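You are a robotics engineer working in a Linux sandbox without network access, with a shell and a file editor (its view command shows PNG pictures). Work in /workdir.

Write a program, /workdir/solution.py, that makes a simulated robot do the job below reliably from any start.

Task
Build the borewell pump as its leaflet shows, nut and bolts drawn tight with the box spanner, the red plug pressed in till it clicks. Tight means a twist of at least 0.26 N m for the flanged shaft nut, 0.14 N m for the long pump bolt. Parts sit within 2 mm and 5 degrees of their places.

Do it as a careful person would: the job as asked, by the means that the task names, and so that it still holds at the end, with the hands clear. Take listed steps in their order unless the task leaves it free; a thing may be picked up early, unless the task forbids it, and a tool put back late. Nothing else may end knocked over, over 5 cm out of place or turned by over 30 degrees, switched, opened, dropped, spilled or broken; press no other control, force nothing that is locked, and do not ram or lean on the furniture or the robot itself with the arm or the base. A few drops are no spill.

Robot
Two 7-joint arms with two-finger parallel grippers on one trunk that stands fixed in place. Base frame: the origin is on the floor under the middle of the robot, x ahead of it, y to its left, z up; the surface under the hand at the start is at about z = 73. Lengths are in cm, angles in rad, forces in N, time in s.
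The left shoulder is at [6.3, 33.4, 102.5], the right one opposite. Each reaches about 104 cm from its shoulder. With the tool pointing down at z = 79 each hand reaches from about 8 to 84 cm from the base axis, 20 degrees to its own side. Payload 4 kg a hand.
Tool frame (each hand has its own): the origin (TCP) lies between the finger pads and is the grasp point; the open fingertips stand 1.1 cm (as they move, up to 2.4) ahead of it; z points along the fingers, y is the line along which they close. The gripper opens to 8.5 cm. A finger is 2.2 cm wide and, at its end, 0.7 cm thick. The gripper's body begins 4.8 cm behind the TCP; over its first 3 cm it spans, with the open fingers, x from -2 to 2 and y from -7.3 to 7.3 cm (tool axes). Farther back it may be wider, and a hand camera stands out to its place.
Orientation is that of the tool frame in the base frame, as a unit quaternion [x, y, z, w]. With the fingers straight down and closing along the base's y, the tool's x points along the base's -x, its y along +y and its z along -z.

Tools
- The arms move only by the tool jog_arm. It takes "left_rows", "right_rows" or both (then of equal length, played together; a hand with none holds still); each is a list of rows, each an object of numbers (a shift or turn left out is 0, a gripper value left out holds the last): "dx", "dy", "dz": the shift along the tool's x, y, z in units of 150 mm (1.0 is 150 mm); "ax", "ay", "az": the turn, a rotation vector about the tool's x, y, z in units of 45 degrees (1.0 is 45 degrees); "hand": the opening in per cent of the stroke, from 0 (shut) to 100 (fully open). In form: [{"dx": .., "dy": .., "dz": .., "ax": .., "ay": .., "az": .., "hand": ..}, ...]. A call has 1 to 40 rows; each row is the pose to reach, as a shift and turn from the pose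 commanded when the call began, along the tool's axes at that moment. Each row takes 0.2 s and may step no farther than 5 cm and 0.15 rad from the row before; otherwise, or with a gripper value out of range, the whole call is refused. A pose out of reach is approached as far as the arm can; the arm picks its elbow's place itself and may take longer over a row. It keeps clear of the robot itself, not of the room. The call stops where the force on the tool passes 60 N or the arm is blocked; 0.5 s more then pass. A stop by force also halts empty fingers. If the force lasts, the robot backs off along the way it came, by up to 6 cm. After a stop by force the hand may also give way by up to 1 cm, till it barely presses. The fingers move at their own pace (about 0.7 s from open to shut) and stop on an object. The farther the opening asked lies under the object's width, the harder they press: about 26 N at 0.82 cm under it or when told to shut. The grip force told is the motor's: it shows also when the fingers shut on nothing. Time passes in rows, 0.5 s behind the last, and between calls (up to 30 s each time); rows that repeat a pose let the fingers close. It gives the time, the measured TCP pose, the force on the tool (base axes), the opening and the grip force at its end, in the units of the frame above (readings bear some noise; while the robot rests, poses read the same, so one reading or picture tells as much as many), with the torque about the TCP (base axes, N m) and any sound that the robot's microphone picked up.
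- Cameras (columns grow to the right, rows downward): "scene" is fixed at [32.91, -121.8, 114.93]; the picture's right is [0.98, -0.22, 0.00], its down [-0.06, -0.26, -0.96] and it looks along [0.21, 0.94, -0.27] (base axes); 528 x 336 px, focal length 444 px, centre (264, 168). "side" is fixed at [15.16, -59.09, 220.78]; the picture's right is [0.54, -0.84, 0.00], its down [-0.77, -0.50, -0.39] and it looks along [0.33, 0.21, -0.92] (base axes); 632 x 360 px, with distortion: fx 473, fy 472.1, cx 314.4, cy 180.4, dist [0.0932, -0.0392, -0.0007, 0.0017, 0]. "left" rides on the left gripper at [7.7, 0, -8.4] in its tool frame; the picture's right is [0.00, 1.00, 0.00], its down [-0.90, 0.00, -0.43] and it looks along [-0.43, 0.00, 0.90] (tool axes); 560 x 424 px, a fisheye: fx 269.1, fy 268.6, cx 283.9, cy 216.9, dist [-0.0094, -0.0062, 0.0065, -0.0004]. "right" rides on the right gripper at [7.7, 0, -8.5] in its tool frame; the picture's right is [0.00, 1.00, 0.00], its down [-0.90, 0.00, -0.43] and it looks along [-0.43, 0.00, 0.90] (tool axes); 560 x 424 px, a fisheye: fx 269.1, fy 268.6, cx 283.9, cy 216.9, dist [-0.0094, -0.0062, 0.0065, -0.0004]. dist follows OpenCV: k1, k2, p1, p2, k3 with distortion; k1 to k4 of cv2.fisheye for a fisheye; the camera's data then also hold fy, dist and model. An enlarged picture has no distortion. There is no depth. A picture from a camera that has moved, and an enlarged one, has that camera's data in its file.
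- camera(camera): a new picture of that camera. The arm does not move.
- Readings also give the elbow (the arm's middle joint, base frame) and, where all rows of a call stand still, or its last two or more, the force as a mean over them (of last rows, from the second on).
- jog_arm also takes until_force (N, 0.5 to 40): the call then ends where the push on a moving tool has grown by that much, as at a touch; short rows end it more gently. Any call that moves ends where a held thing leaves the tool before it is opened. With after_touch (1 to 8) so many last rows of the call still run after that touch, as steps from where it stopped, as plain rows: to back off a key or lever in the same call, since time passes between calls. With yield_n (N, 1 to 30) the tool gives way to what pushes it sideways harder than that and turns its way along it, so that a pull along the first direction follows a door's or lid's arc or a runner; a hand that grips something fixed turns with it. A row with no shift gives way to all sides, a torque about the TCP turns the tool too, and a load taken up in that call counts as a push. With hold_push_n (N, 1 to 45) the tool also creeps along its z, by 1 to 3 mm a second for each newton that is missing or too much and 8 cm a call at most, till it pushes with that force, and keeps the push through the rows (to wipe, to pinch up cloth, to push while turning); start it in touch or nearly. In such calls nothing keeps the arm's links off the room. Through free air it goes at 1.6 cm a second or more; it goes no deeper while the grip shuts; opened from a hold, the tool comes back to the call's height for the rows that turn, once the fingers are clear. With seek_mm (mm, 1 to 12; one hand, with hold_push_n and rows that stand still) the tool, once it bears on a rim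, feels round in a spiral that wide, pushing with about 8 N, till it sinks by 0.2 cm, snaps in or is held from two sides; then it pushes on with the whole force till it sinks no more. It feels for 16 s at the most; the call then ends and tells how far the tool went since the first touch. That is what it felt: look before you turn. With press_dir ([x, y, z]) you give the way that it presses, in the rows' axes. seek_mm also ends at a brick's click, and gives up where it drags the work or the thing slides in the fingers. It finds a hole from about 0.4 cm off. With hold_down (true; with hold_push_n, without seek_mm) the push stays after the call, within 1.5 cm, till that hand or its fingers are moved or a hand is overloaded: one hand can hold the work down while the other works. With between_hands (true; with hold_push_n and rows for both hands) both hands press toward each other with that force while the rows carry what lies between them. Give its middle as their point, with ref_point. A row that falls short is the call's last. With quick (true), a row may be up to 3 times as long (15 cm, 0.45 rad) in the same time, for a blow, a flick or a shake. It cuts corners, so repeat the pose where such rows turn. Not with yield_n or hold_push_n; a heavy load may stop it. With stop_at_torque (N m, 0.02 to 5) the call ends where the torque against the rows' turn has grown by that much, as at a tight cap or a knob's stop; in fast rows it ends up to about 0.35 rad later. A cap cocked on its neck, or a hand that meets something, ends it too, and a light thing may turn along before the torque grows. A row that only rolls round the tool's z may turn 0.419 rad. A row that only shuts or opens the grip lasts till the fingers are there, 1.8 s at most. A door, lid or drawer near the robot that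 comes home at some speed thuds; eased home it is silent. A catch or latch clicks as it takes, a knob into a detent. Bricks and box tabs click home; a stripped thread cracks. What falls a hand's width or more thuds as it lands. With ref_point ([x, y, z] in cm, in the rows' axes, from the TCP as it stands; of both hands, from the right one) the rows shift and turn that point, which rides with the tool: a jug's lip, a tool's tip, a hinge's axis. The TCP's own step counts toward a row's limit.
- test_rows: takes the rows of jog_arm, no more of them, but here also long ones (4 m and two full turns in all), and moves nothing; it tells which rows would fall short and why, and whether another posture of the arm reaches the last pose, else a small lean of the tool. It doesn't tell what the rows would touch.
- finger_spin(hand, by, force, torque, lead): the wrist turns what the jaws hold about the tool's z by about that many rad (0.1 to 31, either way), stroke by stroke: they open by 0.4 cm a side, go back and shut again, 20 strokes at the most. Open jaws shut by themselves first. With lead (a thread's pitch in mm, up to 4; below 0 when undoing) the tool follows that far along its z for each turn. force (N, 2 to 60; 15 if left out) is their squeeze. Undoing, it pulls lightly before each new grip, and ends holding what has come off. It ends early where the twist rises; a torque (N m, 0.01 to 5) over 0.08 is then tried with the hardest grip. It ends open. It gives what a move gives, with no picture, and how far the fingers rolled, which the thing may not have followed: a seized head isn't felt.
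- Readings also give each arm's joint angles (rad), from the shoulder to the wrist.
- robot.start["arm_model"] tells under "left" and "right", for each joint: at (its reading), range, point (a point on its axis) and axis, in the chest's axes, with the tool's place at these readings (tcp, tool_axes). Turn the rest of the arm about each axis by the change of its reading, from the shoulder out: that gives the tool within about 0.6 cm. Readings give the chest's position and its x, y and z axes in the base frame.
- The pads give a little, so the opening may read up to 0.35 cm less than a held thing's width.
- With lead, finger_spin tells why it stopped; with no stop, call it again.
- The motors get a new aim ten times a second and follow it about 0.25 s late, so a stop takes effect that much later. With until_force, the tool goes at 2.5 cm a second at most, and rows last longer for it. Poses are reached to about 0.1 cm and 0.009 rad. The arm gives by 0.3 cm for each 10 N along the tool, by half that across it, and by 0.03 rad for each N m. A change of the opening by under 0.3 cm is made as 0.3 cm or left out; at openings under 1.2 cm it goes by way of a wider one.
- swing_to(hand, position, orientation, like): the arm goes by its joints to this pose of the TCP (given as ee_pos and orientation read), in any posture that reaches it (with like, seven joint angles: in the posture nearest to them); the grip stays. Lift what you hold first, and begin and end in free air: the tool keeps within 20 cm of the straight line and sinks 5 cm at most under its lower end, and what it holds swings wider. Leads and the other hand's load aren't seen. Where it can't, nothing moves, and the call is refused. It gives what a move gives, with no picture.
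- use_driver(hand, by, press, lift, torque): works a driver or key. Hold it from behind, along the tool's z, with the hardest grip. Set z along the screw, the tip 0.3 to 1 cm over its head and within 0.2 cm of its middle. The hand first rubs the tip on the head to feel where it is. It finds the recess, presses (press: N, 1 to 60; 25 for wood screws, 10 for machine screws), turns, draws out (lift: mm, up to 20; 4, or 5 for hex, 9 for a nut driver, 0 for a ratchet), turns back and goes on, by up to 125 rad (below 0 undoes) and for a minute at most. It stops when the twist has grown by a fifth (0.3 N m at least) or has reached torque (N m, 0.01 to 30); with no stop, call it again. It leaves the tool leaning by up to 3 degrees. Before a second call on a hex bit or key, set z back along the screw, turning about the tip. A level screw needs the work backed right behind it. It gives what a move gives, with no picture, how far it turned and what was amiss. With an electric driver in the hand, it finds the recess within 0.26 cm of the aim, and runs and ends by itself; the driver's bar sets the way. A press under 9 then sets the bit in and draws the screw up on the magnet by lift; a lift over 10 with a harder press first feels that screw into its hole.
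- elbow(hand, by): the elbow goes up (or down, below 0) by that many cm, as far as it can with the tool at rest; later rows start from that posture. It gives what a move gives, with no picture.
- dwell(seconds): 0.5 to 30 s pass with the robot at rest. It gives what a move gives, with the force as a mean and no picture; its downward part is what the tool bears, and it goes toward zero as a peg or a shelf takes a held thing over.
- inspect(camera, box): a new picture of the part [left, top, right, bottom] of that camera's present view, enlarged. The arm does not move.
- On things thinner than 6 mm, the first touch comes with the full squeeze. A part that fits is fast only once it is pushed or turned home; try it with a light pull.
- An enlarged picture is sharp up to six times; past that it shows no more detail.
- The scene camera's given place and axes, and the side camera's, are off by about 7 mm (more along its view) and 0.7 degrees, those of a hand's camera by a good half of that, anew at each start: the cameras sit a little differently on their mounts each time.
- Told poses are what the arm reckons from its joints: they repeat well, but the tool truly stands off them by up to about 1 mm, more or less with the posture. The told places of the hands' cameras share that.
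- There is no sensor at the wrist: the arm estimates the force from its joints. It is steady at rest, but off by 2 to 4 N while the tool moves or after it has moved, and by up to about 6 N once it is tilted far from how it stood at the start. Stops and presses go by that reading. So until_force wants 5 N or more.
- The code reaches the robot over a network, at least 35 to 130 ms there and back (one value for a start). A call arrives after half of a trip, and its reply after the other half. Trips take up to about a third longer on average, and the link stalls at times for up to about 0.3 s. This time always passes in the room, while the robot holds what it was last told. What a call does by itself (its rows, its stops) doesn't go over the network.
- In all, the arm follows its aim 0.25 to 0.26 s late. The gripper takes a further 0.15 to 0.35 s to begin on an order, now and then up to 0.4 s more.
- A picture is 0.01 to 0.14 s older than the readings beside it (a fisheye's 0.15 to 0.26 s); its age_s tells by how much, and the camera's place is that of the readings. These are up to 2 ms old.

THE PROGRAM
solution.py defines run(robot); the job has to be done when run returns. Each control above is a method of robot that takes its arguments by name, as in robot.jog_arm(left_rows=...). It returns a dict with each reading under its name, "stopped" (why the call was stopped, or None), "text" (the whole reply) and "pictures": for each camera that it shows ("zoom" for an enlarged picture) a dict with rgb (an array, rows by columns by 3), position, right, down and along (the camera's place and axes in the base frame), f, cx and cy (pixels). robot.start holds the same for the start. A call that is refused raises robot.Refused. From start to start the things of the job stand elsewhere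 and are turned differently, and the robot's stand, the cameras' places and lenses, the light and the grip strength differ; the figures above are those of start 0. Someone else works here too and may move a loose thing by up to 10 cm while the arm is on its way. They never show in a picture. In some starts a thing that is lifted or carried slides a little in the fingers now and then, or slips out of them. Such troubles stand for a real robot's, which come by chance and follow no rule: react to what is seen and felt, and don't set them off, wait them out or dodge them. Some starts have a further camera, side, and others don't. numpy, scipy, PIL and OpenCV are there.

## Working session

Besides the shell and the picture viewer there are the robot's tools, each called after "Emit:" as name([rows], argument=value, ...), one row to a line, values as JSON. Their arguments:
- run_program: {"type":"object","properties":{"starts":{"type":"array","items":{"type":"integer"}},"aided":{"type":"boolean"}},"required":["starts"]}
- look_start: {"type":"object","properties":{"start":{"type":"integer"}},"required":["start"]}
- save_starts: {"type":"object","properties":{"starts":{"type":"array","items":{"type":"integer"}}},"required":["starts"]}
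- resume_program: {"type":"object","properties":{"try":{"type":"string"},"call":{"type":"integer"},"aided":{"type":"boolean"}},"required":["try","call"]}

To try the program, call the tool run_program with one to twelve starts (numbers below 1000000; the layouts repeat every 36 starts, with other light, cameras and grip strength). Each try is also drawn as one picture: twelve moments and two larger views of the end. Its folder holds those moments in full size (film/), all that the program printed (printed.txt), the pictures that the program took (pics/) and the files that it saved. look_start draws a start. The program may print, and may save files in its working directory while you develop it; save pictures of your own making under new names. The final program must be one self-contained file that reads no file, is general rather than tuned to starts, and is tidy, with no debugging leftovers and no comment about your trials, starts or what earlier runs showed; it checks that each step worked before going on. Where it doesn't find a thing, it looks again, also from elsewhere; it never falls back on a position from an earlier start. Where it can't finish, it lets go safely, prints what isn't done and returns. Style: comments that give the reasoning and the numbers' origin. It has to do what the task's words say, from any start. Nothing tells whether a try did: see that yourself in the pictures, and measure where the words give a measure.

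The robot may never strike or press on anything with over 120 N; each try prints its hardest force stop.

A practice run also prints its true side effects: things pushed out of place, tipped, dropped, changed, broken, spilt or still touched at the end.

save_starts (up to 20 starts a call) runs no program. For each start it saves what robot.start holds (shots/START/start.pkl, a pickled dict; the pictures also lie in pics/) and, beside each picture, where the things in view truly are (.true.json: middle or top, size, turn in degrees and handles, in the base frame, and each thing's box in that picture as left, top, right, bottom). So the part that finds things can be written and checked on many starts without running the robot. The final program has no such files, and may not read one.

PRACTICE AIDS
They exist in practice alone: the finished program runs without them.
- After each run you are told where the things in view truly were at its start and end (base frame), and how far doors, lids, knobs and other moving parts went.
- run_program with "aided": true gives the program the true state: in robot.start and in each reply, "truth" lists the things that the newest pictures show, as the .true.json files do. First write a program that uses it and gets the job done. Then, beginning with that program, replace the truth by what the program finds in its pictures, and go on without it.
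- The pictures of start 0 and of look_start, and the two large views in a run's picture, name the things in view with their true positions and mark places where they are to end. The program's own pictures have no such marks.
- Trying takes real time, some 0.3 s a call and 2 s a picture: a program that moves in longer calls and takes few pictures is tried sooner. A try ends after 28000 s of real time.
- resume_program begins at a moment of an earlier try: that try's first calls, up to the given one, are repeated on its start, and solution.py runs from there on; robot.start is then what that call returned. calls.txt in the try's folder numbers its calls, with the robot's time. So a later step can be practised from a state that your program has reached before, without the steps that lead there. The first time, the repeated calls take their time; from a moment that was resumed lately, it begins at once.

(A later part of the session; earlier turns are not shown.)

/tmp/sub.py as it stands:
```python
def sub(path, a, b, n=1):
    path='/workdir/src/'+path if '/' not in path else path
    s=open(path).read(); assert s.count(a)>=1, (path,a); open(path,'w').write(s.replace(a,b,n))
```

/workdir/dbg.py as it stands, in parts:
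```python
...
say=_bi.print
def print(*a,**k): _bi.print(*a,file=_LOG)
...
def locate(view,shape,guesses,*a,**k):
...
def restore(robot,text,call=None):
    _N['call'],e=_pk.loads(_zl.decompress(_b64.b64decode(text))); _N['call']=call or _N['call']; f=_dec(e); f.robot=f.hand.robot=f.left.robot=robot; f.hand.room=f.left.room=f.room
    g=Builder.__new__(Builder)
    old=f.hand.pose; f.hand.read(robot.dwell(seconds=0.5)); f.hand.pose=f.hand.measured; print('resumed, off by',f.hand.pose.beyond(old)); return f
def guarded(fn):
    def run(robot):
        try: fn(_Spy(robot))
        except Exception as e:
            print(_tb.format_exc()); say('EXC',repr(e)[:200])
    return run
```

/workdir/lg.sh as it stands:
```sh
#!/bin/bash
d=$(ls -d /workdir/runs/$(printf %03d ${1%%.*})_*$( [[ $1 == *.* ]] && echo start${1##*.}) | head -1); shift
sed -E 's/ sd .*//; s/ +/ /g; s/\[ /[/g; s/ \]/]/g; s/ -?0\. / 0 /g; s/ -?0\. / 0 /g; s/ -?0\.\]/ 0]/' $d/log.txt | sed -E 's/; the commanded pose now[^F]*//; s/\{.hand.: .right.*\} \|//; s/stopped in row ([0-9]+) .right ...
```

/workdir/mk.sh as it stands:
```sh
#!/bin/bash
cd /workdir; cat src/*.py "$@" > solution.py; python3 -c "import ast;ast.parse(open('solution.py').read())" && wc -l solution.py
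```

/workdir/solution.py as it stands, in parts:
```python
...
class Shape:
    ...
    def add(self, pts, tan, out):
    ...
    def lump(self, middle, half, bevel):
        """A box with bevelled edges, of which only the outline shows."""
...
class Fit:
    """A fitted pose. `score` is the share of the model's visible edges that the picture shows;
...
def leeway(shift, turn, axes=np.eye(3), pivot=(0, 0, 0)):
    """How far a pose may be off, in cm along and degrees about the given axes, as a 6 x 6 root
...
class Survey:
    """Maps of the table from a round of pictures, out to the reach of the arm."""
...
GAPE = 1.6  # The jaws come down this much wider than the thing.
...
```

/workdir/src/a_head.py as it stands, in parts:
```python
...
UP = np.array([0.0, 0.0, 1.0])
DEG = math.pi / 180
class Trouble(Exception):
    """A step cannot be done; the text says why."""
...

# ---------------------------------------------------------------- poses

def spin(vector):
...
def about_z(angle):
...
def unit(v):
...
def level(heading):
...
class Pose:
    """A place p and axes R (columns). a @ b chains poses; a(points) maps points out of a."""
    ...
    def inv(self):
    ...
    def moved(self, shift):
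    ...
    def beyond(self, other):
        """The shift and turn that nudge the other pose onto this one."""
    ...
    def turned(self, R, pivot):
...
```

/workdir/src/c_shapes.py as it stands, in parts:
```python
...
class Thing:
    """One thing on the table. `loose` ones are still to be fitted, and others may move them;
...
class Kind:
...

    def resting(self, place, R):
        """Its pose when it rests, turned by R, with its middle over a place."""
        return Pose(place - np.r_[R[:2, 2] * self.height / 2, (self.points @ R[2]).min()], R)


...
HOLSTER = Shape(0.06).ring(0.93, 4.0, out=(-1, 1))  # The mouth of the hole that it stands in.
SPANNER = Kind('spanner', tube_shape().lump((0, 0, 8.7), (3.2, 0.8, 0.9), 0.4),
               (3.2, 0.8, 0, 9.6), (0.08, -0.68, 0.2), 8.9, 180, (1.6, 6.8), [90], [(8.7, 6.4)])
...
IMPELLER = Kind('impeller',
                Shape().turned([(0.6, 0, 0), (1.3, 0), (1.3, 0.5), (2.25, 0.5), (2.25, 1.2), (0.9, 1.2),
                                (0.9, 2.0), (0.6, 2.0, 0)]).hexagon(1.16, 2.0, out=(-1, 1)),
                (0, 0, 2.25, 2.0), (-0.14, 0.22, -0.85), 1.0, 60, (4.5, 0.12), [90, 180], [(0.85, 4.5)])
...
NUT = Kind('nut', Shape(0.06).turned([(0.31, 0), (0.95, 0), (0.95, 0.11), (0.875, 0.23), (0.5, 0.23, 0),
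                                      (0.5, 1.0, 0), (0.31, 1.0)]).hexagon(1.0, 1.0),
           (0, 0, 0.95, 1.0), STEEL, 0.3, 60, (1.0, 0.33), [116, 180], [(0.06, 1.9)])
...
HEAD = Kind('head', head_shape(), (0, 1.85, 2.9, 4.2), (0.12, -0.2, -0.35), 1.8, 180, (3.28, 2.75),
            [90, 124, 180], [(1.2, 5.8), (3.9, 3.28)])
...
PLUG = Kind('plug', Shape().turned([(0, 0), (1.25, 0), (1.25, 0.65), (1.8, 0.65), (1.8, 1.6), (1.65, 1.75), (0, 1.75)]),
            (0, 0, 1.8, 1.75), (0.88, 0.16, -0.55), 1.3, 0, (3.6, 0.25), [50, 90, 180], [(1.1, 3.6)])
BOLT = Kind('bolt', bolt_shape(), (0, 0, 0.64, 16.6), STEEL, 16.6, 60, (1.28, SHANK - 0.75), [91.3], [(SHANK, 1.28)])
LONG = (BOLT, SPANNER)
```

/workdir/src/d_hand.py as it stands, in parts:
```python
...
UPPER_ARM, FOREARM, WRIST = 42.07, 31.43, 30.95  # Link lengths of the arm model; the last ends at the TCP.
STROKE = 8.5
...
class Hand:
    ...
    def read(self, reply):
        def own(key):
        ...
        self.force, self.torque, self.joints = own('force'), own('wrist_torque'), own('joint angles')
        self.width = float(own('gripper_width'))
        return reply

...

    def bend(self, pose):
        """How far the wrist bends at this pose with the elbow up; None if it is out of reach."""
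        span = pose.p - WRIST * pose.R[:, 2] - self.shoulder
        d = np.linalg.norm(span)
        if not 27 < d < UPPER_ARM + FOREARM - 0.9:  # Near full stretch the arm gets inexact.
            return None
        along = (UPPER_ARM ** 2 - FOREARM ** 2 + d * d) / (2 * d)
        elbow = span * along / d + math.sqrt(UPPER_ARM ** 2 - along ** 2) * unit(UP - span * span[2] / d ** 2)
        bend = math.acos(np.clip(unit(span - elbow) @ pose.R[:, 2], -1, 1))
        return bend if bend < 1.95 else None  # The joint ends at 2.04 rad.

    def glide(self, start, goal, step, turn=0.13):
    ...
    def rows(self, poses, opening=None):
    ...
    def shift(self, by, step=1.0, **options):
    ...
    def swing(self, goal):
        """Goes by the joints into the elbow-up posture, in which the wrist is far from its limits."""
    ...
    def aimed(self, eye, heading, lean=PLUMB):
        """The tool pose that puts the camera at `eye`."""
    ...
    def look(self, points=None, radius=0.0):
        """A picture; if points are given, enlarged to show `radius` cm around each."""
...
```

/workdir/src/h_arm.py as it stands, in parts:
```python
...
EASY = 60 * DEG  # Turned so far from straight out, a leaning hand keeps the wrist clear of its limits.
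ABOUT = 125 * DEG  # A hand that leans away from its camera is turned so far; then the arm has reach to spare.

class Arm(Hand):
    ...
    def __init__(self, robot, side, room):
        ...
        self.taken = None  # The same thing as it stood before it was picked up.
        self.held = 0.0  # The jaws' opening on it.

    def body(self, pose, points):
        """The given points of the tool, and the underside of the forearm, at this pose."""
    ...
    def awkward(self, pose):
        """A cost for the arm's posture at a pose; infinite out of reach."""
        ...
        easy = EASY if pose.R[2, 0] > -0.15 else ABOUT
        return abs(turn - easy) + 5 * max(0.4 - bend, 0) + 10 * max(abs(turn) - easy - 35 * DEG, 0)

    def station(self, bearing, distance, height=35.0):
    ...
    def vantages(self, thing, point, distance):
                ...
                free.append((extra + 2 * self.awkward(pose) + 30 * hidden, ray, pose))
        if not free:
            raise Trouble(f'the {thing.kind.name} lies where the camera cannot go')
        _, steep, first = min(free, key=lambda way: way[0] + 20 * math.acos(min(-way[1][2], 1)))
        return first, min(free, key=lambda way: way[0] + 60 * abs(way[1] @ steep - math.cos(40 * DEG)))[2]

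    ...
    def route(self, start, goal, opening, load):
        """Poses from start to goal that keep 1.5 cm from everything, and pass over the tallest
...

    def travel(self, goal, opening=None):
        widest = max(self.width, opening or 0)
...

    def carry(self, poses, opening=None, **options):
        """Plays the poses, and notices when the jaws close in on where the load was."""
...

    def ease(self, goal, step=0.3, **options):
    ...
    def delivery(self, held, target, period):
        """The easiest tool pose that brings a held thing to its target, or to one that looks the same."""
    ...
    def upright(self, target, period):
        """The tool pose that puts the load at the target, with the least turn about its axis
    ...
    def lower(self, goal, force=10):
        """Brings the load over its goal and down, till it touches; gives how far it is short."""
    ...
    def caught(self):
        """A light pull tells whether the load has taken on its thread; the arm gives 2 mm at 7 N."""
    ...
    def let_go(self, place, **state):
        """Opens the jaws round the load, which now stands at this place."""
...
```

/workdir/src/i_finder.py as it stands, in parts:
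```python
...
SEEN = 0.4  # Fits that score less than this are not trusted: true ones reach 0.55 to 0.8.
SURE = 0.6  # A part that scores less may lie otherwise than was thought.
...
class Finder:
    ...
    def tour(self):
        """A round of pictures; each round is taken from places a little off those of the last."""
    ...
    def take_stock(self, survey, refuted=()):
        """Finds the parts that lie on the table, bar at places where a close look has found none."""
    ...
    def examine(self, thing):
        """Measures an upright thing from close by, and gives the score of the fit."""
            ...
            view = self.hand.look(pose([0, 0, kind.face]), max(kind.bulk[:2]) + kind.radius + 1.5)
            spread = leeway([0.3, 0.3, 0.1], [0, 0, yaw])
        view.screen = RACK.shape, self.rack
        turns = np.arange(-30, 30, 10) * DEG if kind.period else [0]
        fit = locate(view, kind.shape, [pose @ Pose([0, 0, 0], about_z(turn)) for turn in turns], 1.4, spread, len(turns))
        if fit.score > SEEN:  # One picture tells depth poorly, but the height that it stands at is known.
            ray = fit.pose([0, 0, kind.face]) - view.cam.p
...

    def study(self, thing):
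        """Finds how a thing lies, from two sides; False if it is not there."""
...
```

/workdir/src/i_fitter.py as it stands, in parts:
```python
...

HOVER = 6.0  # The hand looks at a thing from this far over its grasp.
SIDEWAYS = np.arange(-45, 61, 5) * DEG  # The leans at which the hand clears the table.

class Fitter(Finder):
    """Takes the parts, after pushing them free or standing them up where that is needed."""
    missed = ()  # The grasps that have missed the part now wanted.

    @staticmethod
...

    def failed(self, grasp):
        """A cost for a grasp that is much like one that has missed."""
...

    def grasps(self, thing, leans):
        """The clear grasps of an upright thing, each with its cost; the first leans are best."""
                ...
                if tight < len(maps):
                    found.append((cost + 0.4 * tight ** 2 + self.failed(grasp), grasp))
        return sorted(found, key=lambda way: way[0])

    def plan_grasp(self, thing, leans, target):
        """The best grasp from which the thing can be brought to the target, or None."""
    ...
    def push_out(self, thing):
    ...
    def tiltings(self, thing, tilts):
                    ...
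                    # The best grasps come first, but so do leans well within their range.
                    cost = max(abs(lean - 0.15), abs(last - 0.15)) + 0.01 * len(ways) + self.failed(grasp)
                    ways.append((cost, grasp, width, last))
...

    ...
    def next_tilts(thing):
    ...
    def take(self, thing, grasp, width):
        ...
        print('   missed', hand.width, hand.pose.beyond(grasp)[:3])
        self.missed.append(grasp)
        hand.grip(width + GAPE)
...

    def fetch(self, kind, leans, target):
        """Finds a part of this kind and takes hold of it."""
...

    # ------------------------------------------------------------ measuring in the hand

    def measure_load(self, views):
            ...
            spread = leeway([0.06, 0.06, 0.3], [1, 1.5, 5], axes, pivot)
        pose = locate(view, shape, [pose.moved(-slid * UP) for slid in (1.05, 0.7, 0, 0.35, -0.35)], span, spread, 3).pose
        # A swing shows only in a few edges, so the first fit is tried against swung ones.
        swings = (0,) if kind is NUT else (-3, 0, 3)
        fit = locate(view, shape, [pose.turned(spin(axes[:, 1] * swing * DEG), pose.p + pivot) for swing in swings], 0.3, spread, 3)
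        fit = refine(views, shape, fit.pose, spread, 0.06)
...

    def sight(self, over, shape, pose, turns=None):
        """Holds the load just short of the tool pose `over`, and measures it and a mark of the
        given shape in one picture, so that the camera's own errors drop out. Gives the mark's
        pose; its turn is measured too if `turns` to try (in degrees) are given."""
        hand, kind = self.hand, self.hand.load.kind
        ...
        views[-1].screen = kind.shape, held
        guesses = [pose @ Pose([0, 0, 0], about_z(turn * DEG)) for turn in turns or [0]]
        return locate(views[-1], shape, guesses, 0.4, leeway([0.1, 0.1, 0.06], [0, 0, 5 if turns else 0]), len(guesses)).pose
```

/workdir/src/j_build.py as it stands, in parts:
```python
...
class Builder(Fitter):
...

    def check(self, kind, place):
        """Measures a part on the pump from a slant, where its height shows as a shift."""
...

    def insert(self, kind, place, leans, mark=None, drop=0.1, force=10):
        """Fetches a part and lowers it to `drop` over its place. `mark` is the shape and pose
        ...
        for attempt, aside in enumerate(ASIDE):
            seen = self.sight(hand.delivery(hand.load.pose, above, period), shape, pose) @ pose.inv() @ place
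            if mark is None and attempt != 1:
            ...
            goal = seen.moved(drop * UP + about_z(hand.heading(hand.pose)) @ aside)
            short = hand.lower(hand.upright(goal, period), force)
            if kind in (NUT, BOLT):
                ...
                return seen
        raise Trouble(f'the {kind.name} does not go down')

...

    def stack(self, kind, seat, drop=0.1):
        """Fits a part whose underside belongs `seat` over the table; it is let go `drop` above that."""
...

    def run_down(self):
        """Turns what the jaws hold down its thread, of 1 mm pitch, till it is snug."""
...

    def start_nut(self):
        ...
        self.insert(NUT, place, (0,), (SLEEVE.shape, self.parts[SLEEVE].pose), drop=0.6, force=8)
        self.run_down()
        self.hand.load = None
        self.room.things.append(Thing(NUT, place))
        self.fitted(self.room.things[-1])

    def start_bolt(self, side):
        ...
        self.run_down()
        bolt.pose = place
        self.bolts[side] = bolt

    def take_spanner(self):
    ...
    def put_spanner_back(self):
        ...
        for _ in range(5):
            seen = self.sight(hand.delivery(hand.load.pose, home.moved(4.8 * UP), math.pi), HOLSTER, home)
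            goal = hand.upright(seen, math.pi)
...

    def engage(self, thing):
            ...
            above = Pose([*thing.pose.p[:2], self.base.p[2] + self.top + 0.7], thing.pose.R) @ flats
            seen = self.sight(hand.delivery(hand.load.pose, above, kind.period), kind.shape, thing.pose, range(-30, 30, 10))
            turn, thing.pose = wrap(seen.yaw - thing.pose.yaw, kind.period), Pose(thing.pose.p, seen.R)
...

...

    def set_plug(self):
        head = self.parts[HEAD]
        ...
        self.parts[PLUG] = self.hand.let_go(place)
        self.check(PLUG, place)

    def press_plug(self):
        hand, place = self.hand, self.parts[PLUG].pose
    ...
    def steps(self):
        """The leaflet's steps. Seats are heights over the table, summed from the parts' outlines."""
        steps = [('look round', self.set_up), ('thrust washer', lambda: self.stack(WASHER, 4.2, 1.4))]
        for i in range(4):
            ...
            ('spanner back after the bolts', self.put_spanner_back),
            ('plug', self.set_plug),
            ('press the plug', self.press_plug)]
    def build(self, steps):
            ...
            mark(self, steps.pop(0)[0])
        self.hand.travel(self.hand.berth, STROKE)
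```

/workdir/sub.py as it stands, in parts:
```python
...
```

View /workdir/v/a.png

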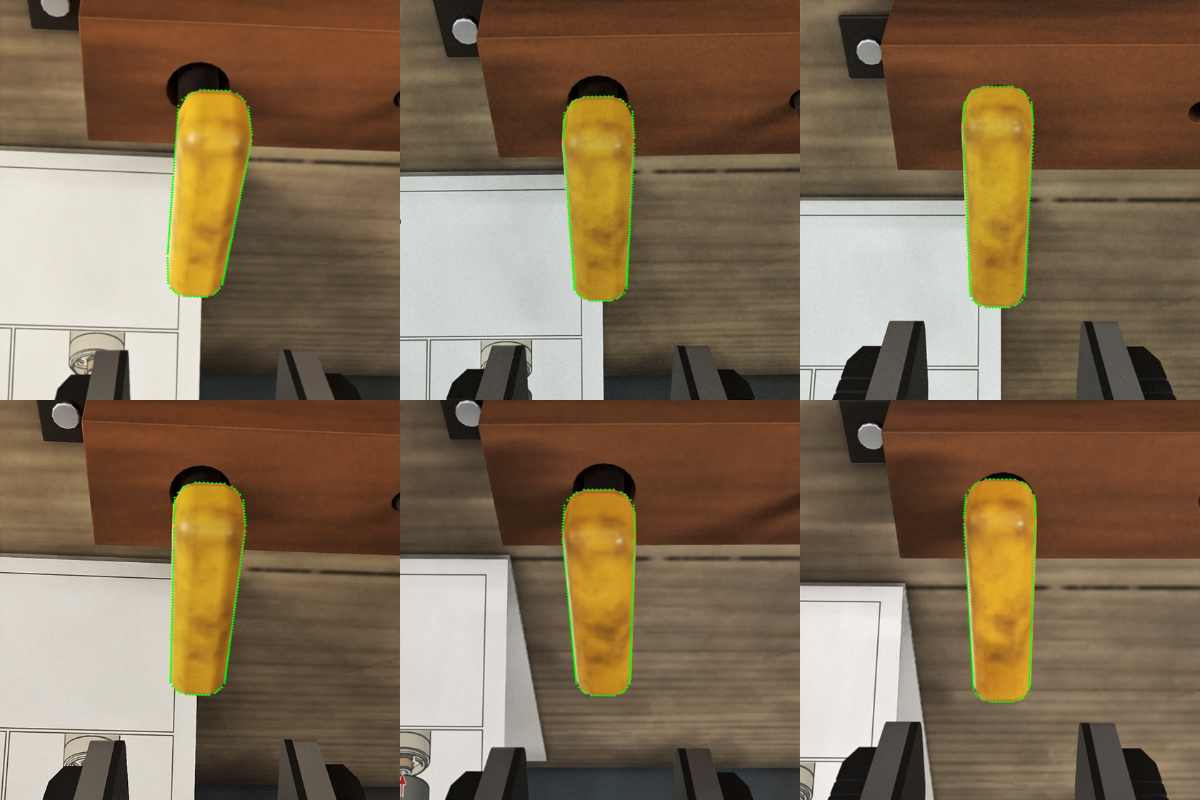

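```bash
cd /workdir && python3 - <<'E'
from sub import sub
sub('a_head.py', '''# ---------------------------------------------------------------- poses
''', '''class Blocked(Trouble):
    """The arm cannot get to a pose; another one may do."""


# ---------------------------------------------------------------- poses
''')
sub('c_shapes.py', "lump((0, 0, 8.7), (3.2, 0.8, 0.9), 0.4)", "lump((0, 0, 8.7), (3.2, 0.775, 0.89), 0.35)")
sub('c_shapes.py', '''    def resting(self, place, R):
''', '''    def turnings(self, pose, most):
        """The pose turned about its axis by up to `most` degrees either way, in steps of some
        1 mm at its corners: a fit draws edges in from no farther."""
        step = 2 if self.bulk[1] else 10
        count = int(most / step) if self.period else 0
        return [pose @ Pose([0, 0, 0], about_z(k * step * DEG)) for k in range(-count, count + 1)]

    def resting(self, place, R):
''')
# --- hand
sub('d_hand.py', '''        self.width = float(own('gripper_width'))
''', '''        self.width, self.elbow = float(own('gripper_width')), own('elbow')
''')
sub('d_hand.py', '''    def bend(self, pose):
        """How far the wrist bends at this pose with the elbow up; None if it is out of reach."""
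        span = pose.p - WRIST * pose.R[:, 2] - self.shoulder
        d = np.linalg.norm(span)
        if not 27 < d < UPPER_ARM + FOREARM - 0.9:  # Near full stretch the arm gets inexact.
            return None
        along = (UPPER_ARM ** 2 - FOREARM ** 2 + d * d) / (2 * d)
        elbow = span * along / d + math.sqrt(UPPER_ARM ** 2 - along ** 2) * unit(UP - span * span[2] / d ** 2)
        bend = math.acos(np.clip(unit(span - elbow) @ pose.R[:, 2], -1, 1))
        return bend if bend < 1.95 else None  # The joint ends at 2.04 rad.
''', '''    def forearm(self, pose):
        """The way from the elbow to the wrist at this pose, with the elbow up; None out of reach."""
        span = pose.p - WRIST * pose.R[:, 2] - self.shoulder
        d = np.linalg.norm(span)
        if not 27 < d < UPPER_ARM + FOREARM - 0.9:  # Near full stretch the arm gets inexact.
            return None
        along = (UPPER_ARM ** 2 - FOREARM ** 2 + d * d) / (2 * d)
        return span * (1 - along / d) - math.sqrt(UPPER_ARM ** 2 - along ** 2) * unit(UP - span * span[2] / d ** 2)

    def bend(self, pose):
        """How far the wrist bends at this pose; None if it cannot. Its joint ends at 2.04 rad."""
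        forearm = self.forearm(pose)
        bend = math.inf if forearm is None else math.acos(np.clip(forearm @ pose.R[:, 2] / FOREARM, -1, 1))
        return bend if bend < 1.95 else None

    def lift_elbow(self):
        """The arm picks its elbow's place by itself, and over many moves lets it sink to one side."""
        forearm = self.forearm(self.pose)
        sunk = 0 if forearm is None else (self.pose.p - WRIST * self.pose.R[:, 2] - forearm - self.elbow)[2]
        if sunk > 3:
            self.read(self.robot.elbow(hand=self.side, by=float(sunk)))
            print('   elbow %.1f' % sunk, self.joints.round(2), self.measured.beyond(self.pose).round(2))

    def reaches(self, poses):
        """Whether the arm, in the posture that it has now, could follow these poses."""
        picked = np.unique(np.linspace(0, len(poses) - 1, 40).astype(int))
        text = self.robot.test_rows(**self.rows([poses[i] for i in picked]))['text']
        if 'fall short' in text: print('   TEST', self.joints.round(2), text[-200:])
        return 'fall short' not in text
''')
# --- arm
sub('h_arm.py', '''        self.held = 0.0  # The jaws' opening on it.
''', '''        self.held = 0.0  # The jaws' opening on it.
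        self.shunned = []  # Poses that have just failed.
''')
sub('h_arm.py', '''        return abs(turn - easy) + 5 * max(0.4 - bend, 0) + 10 * max(abs(turn) - easy - 35 * DEG, 0)
''', '''        failures = sum(math.dist(pose.p, other.p) < 8 and (pose.R * other.R).sum() > 2.85 for other in self.shunned)
        return abs(turn - easy) + 5 * max(0.4 - bend, 0) + 10 * max(abs(turn) - easy - 35 * DEG, 0) + 6 * failures
''')
s=open('src/h_arm.py').read()
a=s.index('    def travel(self'); b=s.index('    def carry(self')
s=s[:a]+'''    def aloft(self, pose):
        """The pose with the same joints in the wrist, but high up and out to the arm's own side."""
        bearing = -30 * DEG * self.inward
        R = about_z(bearing - self.bearing(pose.p)) @ pose.R
        place = self.shoulder + 40 * level(bearing) + WRIST * R[:, 2]
        return Pose([*place[:2], self.room.table + 35], R)

    def unwind(self, goal):
        """A wrist that has passed its straight pose comes out flipped over, and its joints may
        then run to their ends. High over everything, the arm swings back to its plain posture."""
        self.carry(self.route(self.pose, self.aloft(self.pose), self.width, self.load) or [])
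        if self.pose.p[2] > self.room.table + 30:
            try:
                self.swing(self.aloft(goal))
                print('   unwound', self.joints.round(2))
            except self.robot.Refused:
                print('   swing refused')
                pass

    def travel(self, goal, opening=None):
        """Goes to a pose by a clear way, in a posture that can also go on down from there."""
        self.lift_elbow()
        for onward in ([goal.moved(-HOVER * UP)], [], []):
            poses = self.route(self.pose, goal, max(self.width, opening or 0), self.load)
            if poses is None:
                break
            if not self.reaches(poses + onward):
                self.unwind(goal)
            elif self.carry(poses, opening):
                return
            else:
                self.ease(self.pose.moved(4 * UP), 1.0)
        self.shunned.append(goal)
        raise Blocked('there is no clear way for the arm')

'''+s[b:]
s=s.replace('''ABOUT = 125''','''HOVER = 6.0  # The hand looks at a thing from this far over its grasp.
ABOUT = 125''')
s=s.replace("raise Trouble(f'the {thing.kind.name} lies where the camera cannot go')","raise Blocked(f'the {thing.kind.name} lies where the camera cannot go')")
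s=s.replace('''        if not free:
            self.ease(start)
''','''        if not free:
            self.ease(start)
''')
open('src/h_arm.py','w').write(s)
# --- finder
sub('i_finder.py', '''        turns = np.arange(-30, 30, 10) * DEG if kind.period else [0]
        fit = locate(view, kind.shape, [pose @ Pose([0, 0, 0], about_z(turn)) for turn in turns], 1.4, spread, len(turns))
''', '''        fit = locate(view, kind.shape, kind.turnings(pose, 30), 1.4, spread, 7)
''')
sub('i_finder.py', '''            spread = leeway([0.3, 0.3, 0.1], [0, 0, yaw])
''', '''            spread = leeway([0.3, 0.3, 0.1], [kind is SPANNER, kind is SPANNER, yaw])
''')
# --- fitter
s=open('src/i_fitter.py').read()
s=s.replace('''HOVER = 6.0  # The hand looks at a thing from this far over its grasp.
''','').replace('''    missed = ()  # The grasps that have missed the part now wanted.
''','')
a=s.index('    def failed(self'); b=s.index('    def grasps(self')
s=s[:a]+s[b:]
s=s.replace(' + 0.01 * len(ways) + self.failed(grasp)',' + 0.01 * len(ways) + 0.05 * self.hand.awkward(grasp)').replace(' + self.failed(grasp)','').replace('self.missed.append(grasp)','hand.shunned.append(grasp)')
a=s.index('    def fetch(self'); b=s.index('    # ------------------------------------------------------------ measuring in the hand')
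s=s[:a]+'''    def confirm(self, thing, grasp):
        """Takes a close look at a thing, first from over its grasp; False if it is not there."""
        hand, kind, score = self.hand, thing.kind, 0
        if grasp:
            hand.travel(grasp.moved(HOVER * UP), kind.width + GAPE)
            score = self.examine(thing)
        if kind in LONG and not thing.tipped:  # In the rack it can hardly be missed, so the jaws get one try anyway.
            return score > SEEN or not hand.shunned
        return (score > SURE and kind not in self.dropped) or self.study(thing)

    def handle(self, thing, leans, target):
        """Takes a thing so that it can be fitted, or else turns or pushes it toward that."""
        kind = thing.kind
        if not thing.tipped:
            grasp, width = self.plan_grasp(thing, leans, target), kind.width
        else:
            grasp, width, _ = next(self.tiltings(thing, [0] if kind is BOLT else []), (None, 0, 0))
        if grasp:
            self.take(thing, grasp, width)
        elif not self.turn(thing, [*self.next_tilts(thing), thing.pose.tilt]):
            self.push_out(thing)

    def fetch(self, kind, leans, target):
        """Finds a part of this kind and takes hold of it."""
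        hand, refuted = self.hand, []
        for _ in range(16):
            spare = sorted(self.spare(kind), key=lambda thing: np.linalg.norm(thing.pose.p - hand.shoulder))
            spare = [thing for thing in spare if thing.begun] or spare
            if not spare:
                self.take_stock(Survey(self.tour(), self.room.table), refuted)
                continue
            # Those that are hard to get at are left till last; by then there is more room.
            plans = ((thing, self.plan_grasp(thing, leans, target)) for thing in spare if not thing.tipped)
            thing, grasp = next((plan for plan in plans if plan[1]), (spare[0], None))
            try:
                if self.confirm(thing, grasp):
                    self.handle(thing, leans, target)
                else:
                    self.room.things.remove(thing)
                    refuted.append(thing)
                    self.take_stock(Survey(self.tour(), self.room.table), refuted)
            except Blocked:
                if hand.load:
                    raise
            if hand.load:
                hand.shunned.clear()
                return
        raise Trouble(f'the {kind.name} could not be found and taken')

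'''+s[b:]
s=s.replace('''        pose = locate(view, shape, [pose.moved(-slid * UP) for slid in (1.05, 0.7, 0, 0.35, -0.35)], span, spread, 3).pose
''','''        pose = locate(view, shape, [pose.moved(-slid * UP) for slid in (1.05, 0.7, 0, 0.35, -0.35)], span, spread, 3).pose
        if kind is HEAD:  # Held by its round neck, it may have turned.
            pose = locate(view, shape, kind.turnings(pose, 12), 0.2, spread, 3).pose
''')
s=s.replace('''    def sight(self, over, shape, pose, turns=None):
        """Holds the load just short of the tool pose `over`, and measures it and a mark of the
        given shape in one picture, so that the camera's own errors drop out. Gives the mark's
        pose; its turn is measured too if `turns` to try (in degrees) are given."""''','''    def sight(self, over, shape, guesses):
        """Holds the load just short of the tool pose `over`, and measures it and a mark of the
        given shape in one picture, so that the camera's own errors drop out. Gives the mark's
        pose; its turn is measured too if there are several guesses at that."""''')
s=s.replace('''        guesses = [pose @ Pose([0, 0, 0], about_z(turn * DEG)) for turn in turns or [0]]
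        return locate(views[-1], shape, guesses, 0.4, leeway([0.1, 0.1, 0.06], [0, 0, 5 if turns else 0]), len(guesses)).pose''',
'''        spread = leeway([0.1, 0.1, 0.06], [0, 0, 5 * (len(guesses) > 1)])
        return locate(views[-1], shape, guesses, 0.4, spread, len(guesses)).pose''')
open('src/i_fitter.py','w').write(s)
# --- builder
s=open('src/j_build.py').read()
a=s.index('    def check(self'); b=s.index('    def insert(self')
s=s[:a]+'''    def check(self, thing, turn):
        """Measures a part on the pump from a slant, where its height shows as a shift."""
        hand, kind, place = self.hand, thing.kind, thing.pose
        heading, middle = hand.bearing(place.p) + turn, place([0, 0, kind.face])
        hand.travel(hand.aimed(middle + 17 * UP - 10 * level(heading), heading, 30 * DEG))
        view = hand.look(middle, max(kind.bulk[:2]) + max(kind.radius, 2.5) + 1.5)
        view.screen = kind.shape, place
        pump = locate(view, self.pump, [self.base], 0.3, leeway(0.1, 0)).pose
        view.screen = self.pump, pump
        guesses = [pose.moved(pump.p - self.base.p + high * UP)
                   for high in (0.8, 0, 0.4) for pose in kind.turnings(place, 12 * (kind is HEAD))]
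        fit = locate(view, kind.shape, guesses, 0.1, leeway([0.05, 0.05, 0.2], [1.5, 1.5, 3 if kind.period else 0]), 4)
        return Fit(fit.pose.moved(self.base.p - pump.p), fit.score)

    def seated(self, thing, felt=True):
        """Whether a part sits in its place; if not, it is marked to be taken again. If the hand
        has `felt` it go down, only two pictures that agree can overrule that."""
        fits = []
        for turn in (EASY, 100 * DEG):
            fits.append(self.check(thing, turn))
            off = fits[-1].pose.beyond(thing.pose)
            # The head's lugs have to stand over those of the base, for the bolts to find their threads.
            askew = fits[-1].pose.tilt > 4 * DEG or (thing.kind is HEAD and abs(off[5]) > 2 * DEG)
            if fits[-1].score > SEEN and off[2] < 0.3 and not askew:
                return True
        if felt and min(fit.score for fit in fits) < SEEN:
            return True
        thing.pose = max(fits, key=lambda fit: fit.score).pose
        thing.loose = thing.perched = thing.begun = True
        return False

'''+s[b:]
s=s.replace("seen = self.sight(hand.delivery(hand.load.pose, above, period), shape, pose) @","seen = self.sight(hand.delivery(hand.load.pose, above, period), shape, [pose]) @")
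a=s.index("            short = hand.lower(hand.upright(goal"); b=s.index("        raise Trouble(f'the {kind.name} does not go down')")
s=s[:a]+'''            if hand.lower(hand.upright(goal, period), force) < 0.25 or (kind in (NUT, BOLT) and hand.caught()):
                return seen
'''+s[b:]
a=s.index('    def stack(self'); b=s.index('    def run_down(self')
s=s[:a]+'''    def stack(self, kind, seat, drop=0.1, on=None):
        """Fits a part whose underside belongs `seat` over the table; it is let go `drop` above
        that. It is aimed by the whole pump, or by the one part that it goes `on`."""
        hand, place = self.hand, self.base @ Pose([0, 0, seat])
        for _ in range(3):
            try:
                self.insert(kind, place, LEANS, on and (on.shape, self.parts[on].pose), drop)
                if kind is IMPELLER:  # It has 5 degrees of play on the shaft, and the nut will drag it clockwise.
                    hand.ease(hand.pose.turned(about_z(2.5 * DEG), (hand.pose @ hand.load.pose).p))
                thing, felt = hand.let_go(place), True
            except Slipped:
                if math.dist(hand.pose.p[:2], place.p[:2]) > 6:
                    raise
                thing, felt = hand.taken, False  # It has fallen over the pump, and maybe into its place.
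                thing.pose, thing.loose = place, False
                self.dropped.add(kind)
            if self.seated(thing, felt):
                self.fitted(thing)
                return
        raise Trouble(f'the {kind.name} does not sit in its place')

'''+s[b:]
s=s.replace("home.moved(4.8 * UP), math.pi), HOLSTER, home)","home.moved(4.8 * UP), math.pi), HOLSTER, [home])")
s=s.replace("kind.shape, thing.pose, range(-30, 30, 10))","kind.shape, kind.turnings(thing.pose, 30))")
a=s.index('    def set_plug(self'); b=s.index('    def press_plug(self')
s=s[:a]+s[b:]
s=s.replace("('plug', self.set_plug)","('plug', lambda: self.stack(PLUG, 19.6, 0.2, HEAD))")
s=s.replace('''                self.check(PLUG, place)
                return''','''                self.check(self.parts[PLUG], EASY)
                return''')
s=s.replace('''        self.hand.travel(self.hand.berth, STROKE)
''','''
    def set_aside(self):
        """Puts what the hand still holds back where it came from, till it touches, and lets go."""
        hand = self.hand
        if hand.load.kind is SPANNER:
            self.put_spanner_back()
        else:
            back = hand.taken.pose @ hand.load.pose.inv()
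            hand.travel(back.moved(HOVER * UP))
            hand.ease(back, until_force=8)
            hand.let_go(hand.pose @ hand.load.pose)

    def withdraw(self):
        """Leaves the hand empty and clear of the work."""
        hand = self.hand
        try:
            if hand.load:
                self.set_aside()
            hand.travel(hand.berth)
        except (Trouble, self.robot.Refused) as trouble:
            print(f'The hand could not be taken clear: {trouble}.')
''')
open('src/j_build.py','w').write(s)
open('src/k_run.py','w').write('''

def run(robot):
    builder = Builder(robot)
    steps = builder.steps()
    try:
        builder.build(steps)
    except (Trouble, robot.Refused) as trouble:
        print(f'Stopped: {trouble}. Not done: ' + ', '.join(name for name, _ in steps) + '.')
    else:
        print('The pump is built.')
    builder.withdraw()
''')
sub('j_build.py', "steps = [('look round', self.set_up), (", "steps = [('raise the arms', self.start), ('look round', self.set_up), (")
E
cat > ex4.py <<'E'

_run=run
@guarded
def run(robot):
    _run(robot); say(open('log.txt').read().strip().split('\n')[-1][:150])
E
cat > ex8.py <<'E'

@guarded
def run(robot):
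    f=restore(robot,_CK); f.hand.load=None; f.dropped=set(f.wanted)
    f.take_stock(Survey(f.tour(),f.room.table))
    f.build(f.steps()[2:]); f.withdraw(); say('DONE')
E
python3 - <<'E'
from sub import sub
sub('/workdir/dbg.py', "    g=Builder.__new__(Builder)\n", "    f.hand.shunned=[]; f.left.shunned=[]; f.left.read(robot.start)\n")
E
grep -n "def press_plug" -A18 src/j_build.py; ./mk.sh dbg.py ex4.py; python3 -m pyflakes solution.py 2>/dev/null | head
```

```text
214:    def press_plug(self):
215-        hand, place = self.hand, self.parts[PLUG].pose
216-        finger = Pose(place([0, 0, PLUG.height + fingertip(0) + 1.0]), hand_axes(hand.bearing(place.p) + EASY, 0))
217-        hand.travel(finger, 0)
218-        for force in (15, 32):
219-            hand.move(finger.moved(-2.5 * UP), 0.1, until_force=force)
220-            clicked = hand.said('snap') or hand.said('click')
221-            print('   press', force, hand.measured.p[2] - finger.p[2] + 1, hand.force)
222-            hand.move(finger, 0.5)
223-            if clicked:
224-                self.check(self.parts[PLUG], EASY)
225-                return
226-        raise Trouble('the plug does not click')
227-
228-    def steps(self):
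229-        """The leaflet's steps. Seats are heights over the table, summed from the parts' outlines."""
230-        steps = [('raise the arms', self.start), ('look round', self.set_up), ('thrust washer', lambda: self.stack(WASHER, 4.2, 1.4))]
231-        for i in range(4):
232-            steps += [(f'impeller {i + 1}', lambda i=i: self.stack(IMPELLER, 4.6 + 2 * i, 0.35)),
1997 solution.py
```

```bash
cd /workdir && for s in 4 6 7; do W=260 ./lg.sh 51.$s . 900 | awk '/== spanner back after the bolts/{p=1} p' | grep -v 'plan\|examine\|pump'; done; W=200 ./lg.sh 51.6 'finger_spin|  z |^ z|sunk|turn [0-9]+ twist' 80
```

```text
== spanner back after the bolts at call 579 t 1731
 #588 held PLUG 0.87 d [-0.01 0.02 0.06 1.3 -0.54 0]
 #588 sight HEAD 0.79 d [-0.1 -0.01 0.01 0 0 0]
 short -0.07 [-0.4 -0.3 0.5]
 #594 check PLUG 0.69 d [-0.03 0.01 -0.01 0.26 -0.25 0]
== plug at call 594 t 1762
 #596 t1775 jog_arm {'until_force': 15} | heard: snap STOP r22 force F [-0.6, -1.4, 0.7] T [0.34, -0.22, 0.05] w 0.0
 press 15 -0.04643550544341224 [-0.6 -1.4 0.7]
 #600 check PLUG 0.72 d [0. 0.01 -0.12 0.15 -0.19 0]
== press the plug at call 600 t 1780
== spanner back after the bolts at call 505 t 1606
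 #514 held PLUG 0.81 d [-0. 0.05 -0.03 0.92 0.53 0]
 #514 sight HEAD 0.82 d [-0.02 -0.03 -0.01 0 0 0]
 short -0.04 [-0.6 1.2 0.9]
 #520 check PLUG 0.78 d [-0.03 0 -0.02 0.36 -0.11 0]
== plug at call 520 t 1637
 #522 t1650 jog_arm {'until_force': 15} | heard: snap STOP r21 force F [0.0, 0.4, 1.1] T [-0.3, 0.16, 0.3] w 0.0
 press 15 -0.04115571118775563 [0. 0.4 1.1]
 #526 check PLUG 0.78 d [-0. 0.01 -0.13 0.3 -0.02 0]
== press the plug at call 526 t 1656
== spanner back after the bolts at call 468 t 1505
 #477 held PLUG 0.78 d [-0.03 0 0.05 0.72 0.48 0]
 #477 sight HEAD 0.78 d [-0.05 0.01 -0.01 0 0 0]
 short -0.01 [-1.9 -0.3 -2.]
 #483 check PLUG 0.72 d [-0.01 0.01 -0.01 0.39 -0.19 0]
== plug at call 483 t 1539
 #485 t1552 jog_arm {'until_force': 15} | heard: snap STOP r24 force F [-1.2, -2.3, -0.8] T [0.32, -0.23, 0.09] w 0.0
 press 15 -0.0846905211033544 [-1.2 -2.3 -0.8]
 #489 check PLUG 0.74 d [0.01 0.01 -0.12 0.32 -0.11 0]
== press the plug at call 489 t 1557
 #236 t634 finger_spin  fingers rolled: 17.104 strokes: 6 F [-0.2, -0.9, -0.4] T [0.1, 0.14, 0.19] w 1.64
 z [57.48 -25.02 89.79]
 #237 t704 finger_spin  fingers rolled: 15.708 strokes: 6 F [-1.2, -1.3, -0.4] T [0.39, 0.03, -0.01] w 1.72
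 z [57.51 -25.02 89.69]
 #238 t741 finger_spin  fingers rolled: 4.712 strokes: 4 stopped: the twist at the wrist rose to the torque asked for F [-0.5, 1.0, 0.0] T [-0.2, -0.05, 0.33] w 1.64
 z [57.46 -24.91 89.56]
 sunk -0.23
 sunk 0.78
 turn 7 twist -0.16 (0.01) spread 0.00
 turn 14 twist 0.22 (0.39) spread 0.00
 turn 21 twist 0.35 (0.52) spread 0.00
 turn 28 twist 0.41 (0.58) spread 0.00
 turn 35 twist 0.40 (0.57) spread 0.00
 turn 42 twist 0.79 (0.96) spread 0.04
 turn 49 twist 0.69 (0.86) spread 0.04
 turn 56 twist 0.91 (1.08) spread 0.04
 turn 63 twist 0.89 (1.06) spread 0.04
 turn 70 twist 0.98 (1.15) spread 0.08
 #380 t1125 finger_spin  fingers rolled: 16.93 strokes: 6 F [-0.9, 0.7, 0.4] T [-0.05, 0.12, -0.01] w 1.6
 z [57.55 -21.01 94.57]
 #381 t1195 finger_spin  fingers rolled: 15.708 strokes: 6 F [0.0, -0.8, 0.1] T [0.12, 0.36, 0.11] w 1.6
 z [57.52 -21. 94.41]
 #382 t1245 finger_spin  fingers rolled: 7.418 strokes: 5 stopped: the twist at the wrist rose to the torque asked for F [-0.3, 0.4, -0.1] T [-0.19, 0.1, 0.11] w 1.6
 z [57.54 -21.03 94.38]
 #408 t1365 finger_spin  fingers rolled: 17.279 strokes: 6 F [0.1, 0.6, -0.6] T [-0.07, 0.12, 0.35] w 1.6
 z [57.49 -28.99 94.49]
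 #409 t1436 finger_spin  fingers rolled: 15.708 strokes: 6 F [-1.1, 2.2, -0.7] T [-0.18, 0.18, 0.43] w 1.6
 z [57.51 -28.99 94.29]
 #410 t1474 finger_spin  fingers rolled: 2.985 strokes: 4 stopped: the twist at the wrist rose to the torque asked for F [-0.5, 0.6, -0.3] T [-0.07, 0.19, 0.16] w 1.6
 z [57.55 -29.01 94.25]
 sunk 0.65
 turn 7 twist 0.23 (0.33) spread 0.00
 turn 14 twist 0.35 (0.45) spread 0.00
 turn 21 twist 0.62 (0.72) spread 0.00
 turn 28 twist 0.71 (0.81) spread 0.00
 turn 35 twist 0.61 (0.71) spread 0.04
 turn 42 twist 0.67 (0.77) spread 0.04
 turn 49 twist 0.90 (1.00) spread 0.08
 sunk 0.54
 turn 7 twist -0.03 (0.19) spread 0.00
 turn 14 twist 0.00 (0.22) spread 0.00
 turn 21 twist 0.12 (0.34) spread 0.00
 turn 28 twist -0.08 (0.14) spread 0.00
 turn 35 twist 0.21 (0.43) spread 0.00
 turn 42 twist 0.27 (0.49) spread 0.00
 turn 49 twist 0.22 (0.44) spread 0.00
 turn 56 twist 0.05 (0.27) spread 0.00
 turn 63 twist 0.07 (0.29) spread 0.00
 turn 70 twist 0.26 (0.48) spread 0.00
 turn 77 twist 0.19 (0.41) spread 0.00
 turn 84 twist 0.27 (0.49) spread 0.00
 turn 91 twist 0.19 (0.41) spread 0.00
 turn 98 twist 0.11 (0.33) spread 0.00
 sunk 0.67
 turn 7 twist 0.15 (0.33) spread 0.00
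 turn 14 twist 0.32 (0.50) spread 0.00
 turn 21 twist 0.22 (0.40) spread 0.00
 turn 28 twist 0.51 (0.69) spread 0.00
 turn 35 twist 0.58 (0.76) spread 0.00
 turn 42 twist 0.54 (0.72) spread 0.00
 turn 49 twist 0.64 (0.82) spread 0.00
 turn 56 twist 0.60 (0.78) spread 0.04
 turn 63 twist 0.81 (0.99) spread 0.04
 turn 70 twist 0.90 (1.08) spread 0.08
```

```bash
cd /workdir && python3 - <<'E'
from sub import sub
sub('j_build.py', '''        self.run_down()
        self.hand.load = None
        self.room.things.append(Thing(NUT, place))
        self.fitted(self.room.things[-1])
''', '''        self.hand.load = None  # From here on the thread holds it.
        self.room.things.append(Thing(NUT, place))
        self.run_down()
        self.fitted(self.room.things[-1])
''')
sub('j_build.py', '''                self.check(self.parts[PLUG], EASY)
''', '')
sub('j_build.py', '''        bolt.pose = place
''', '''        bolt.pose = place
        self.wanted.remove(BOLT)
''')
E
./mk.sh dbg.py ex4.py
```

```text
1997 solution.py
```

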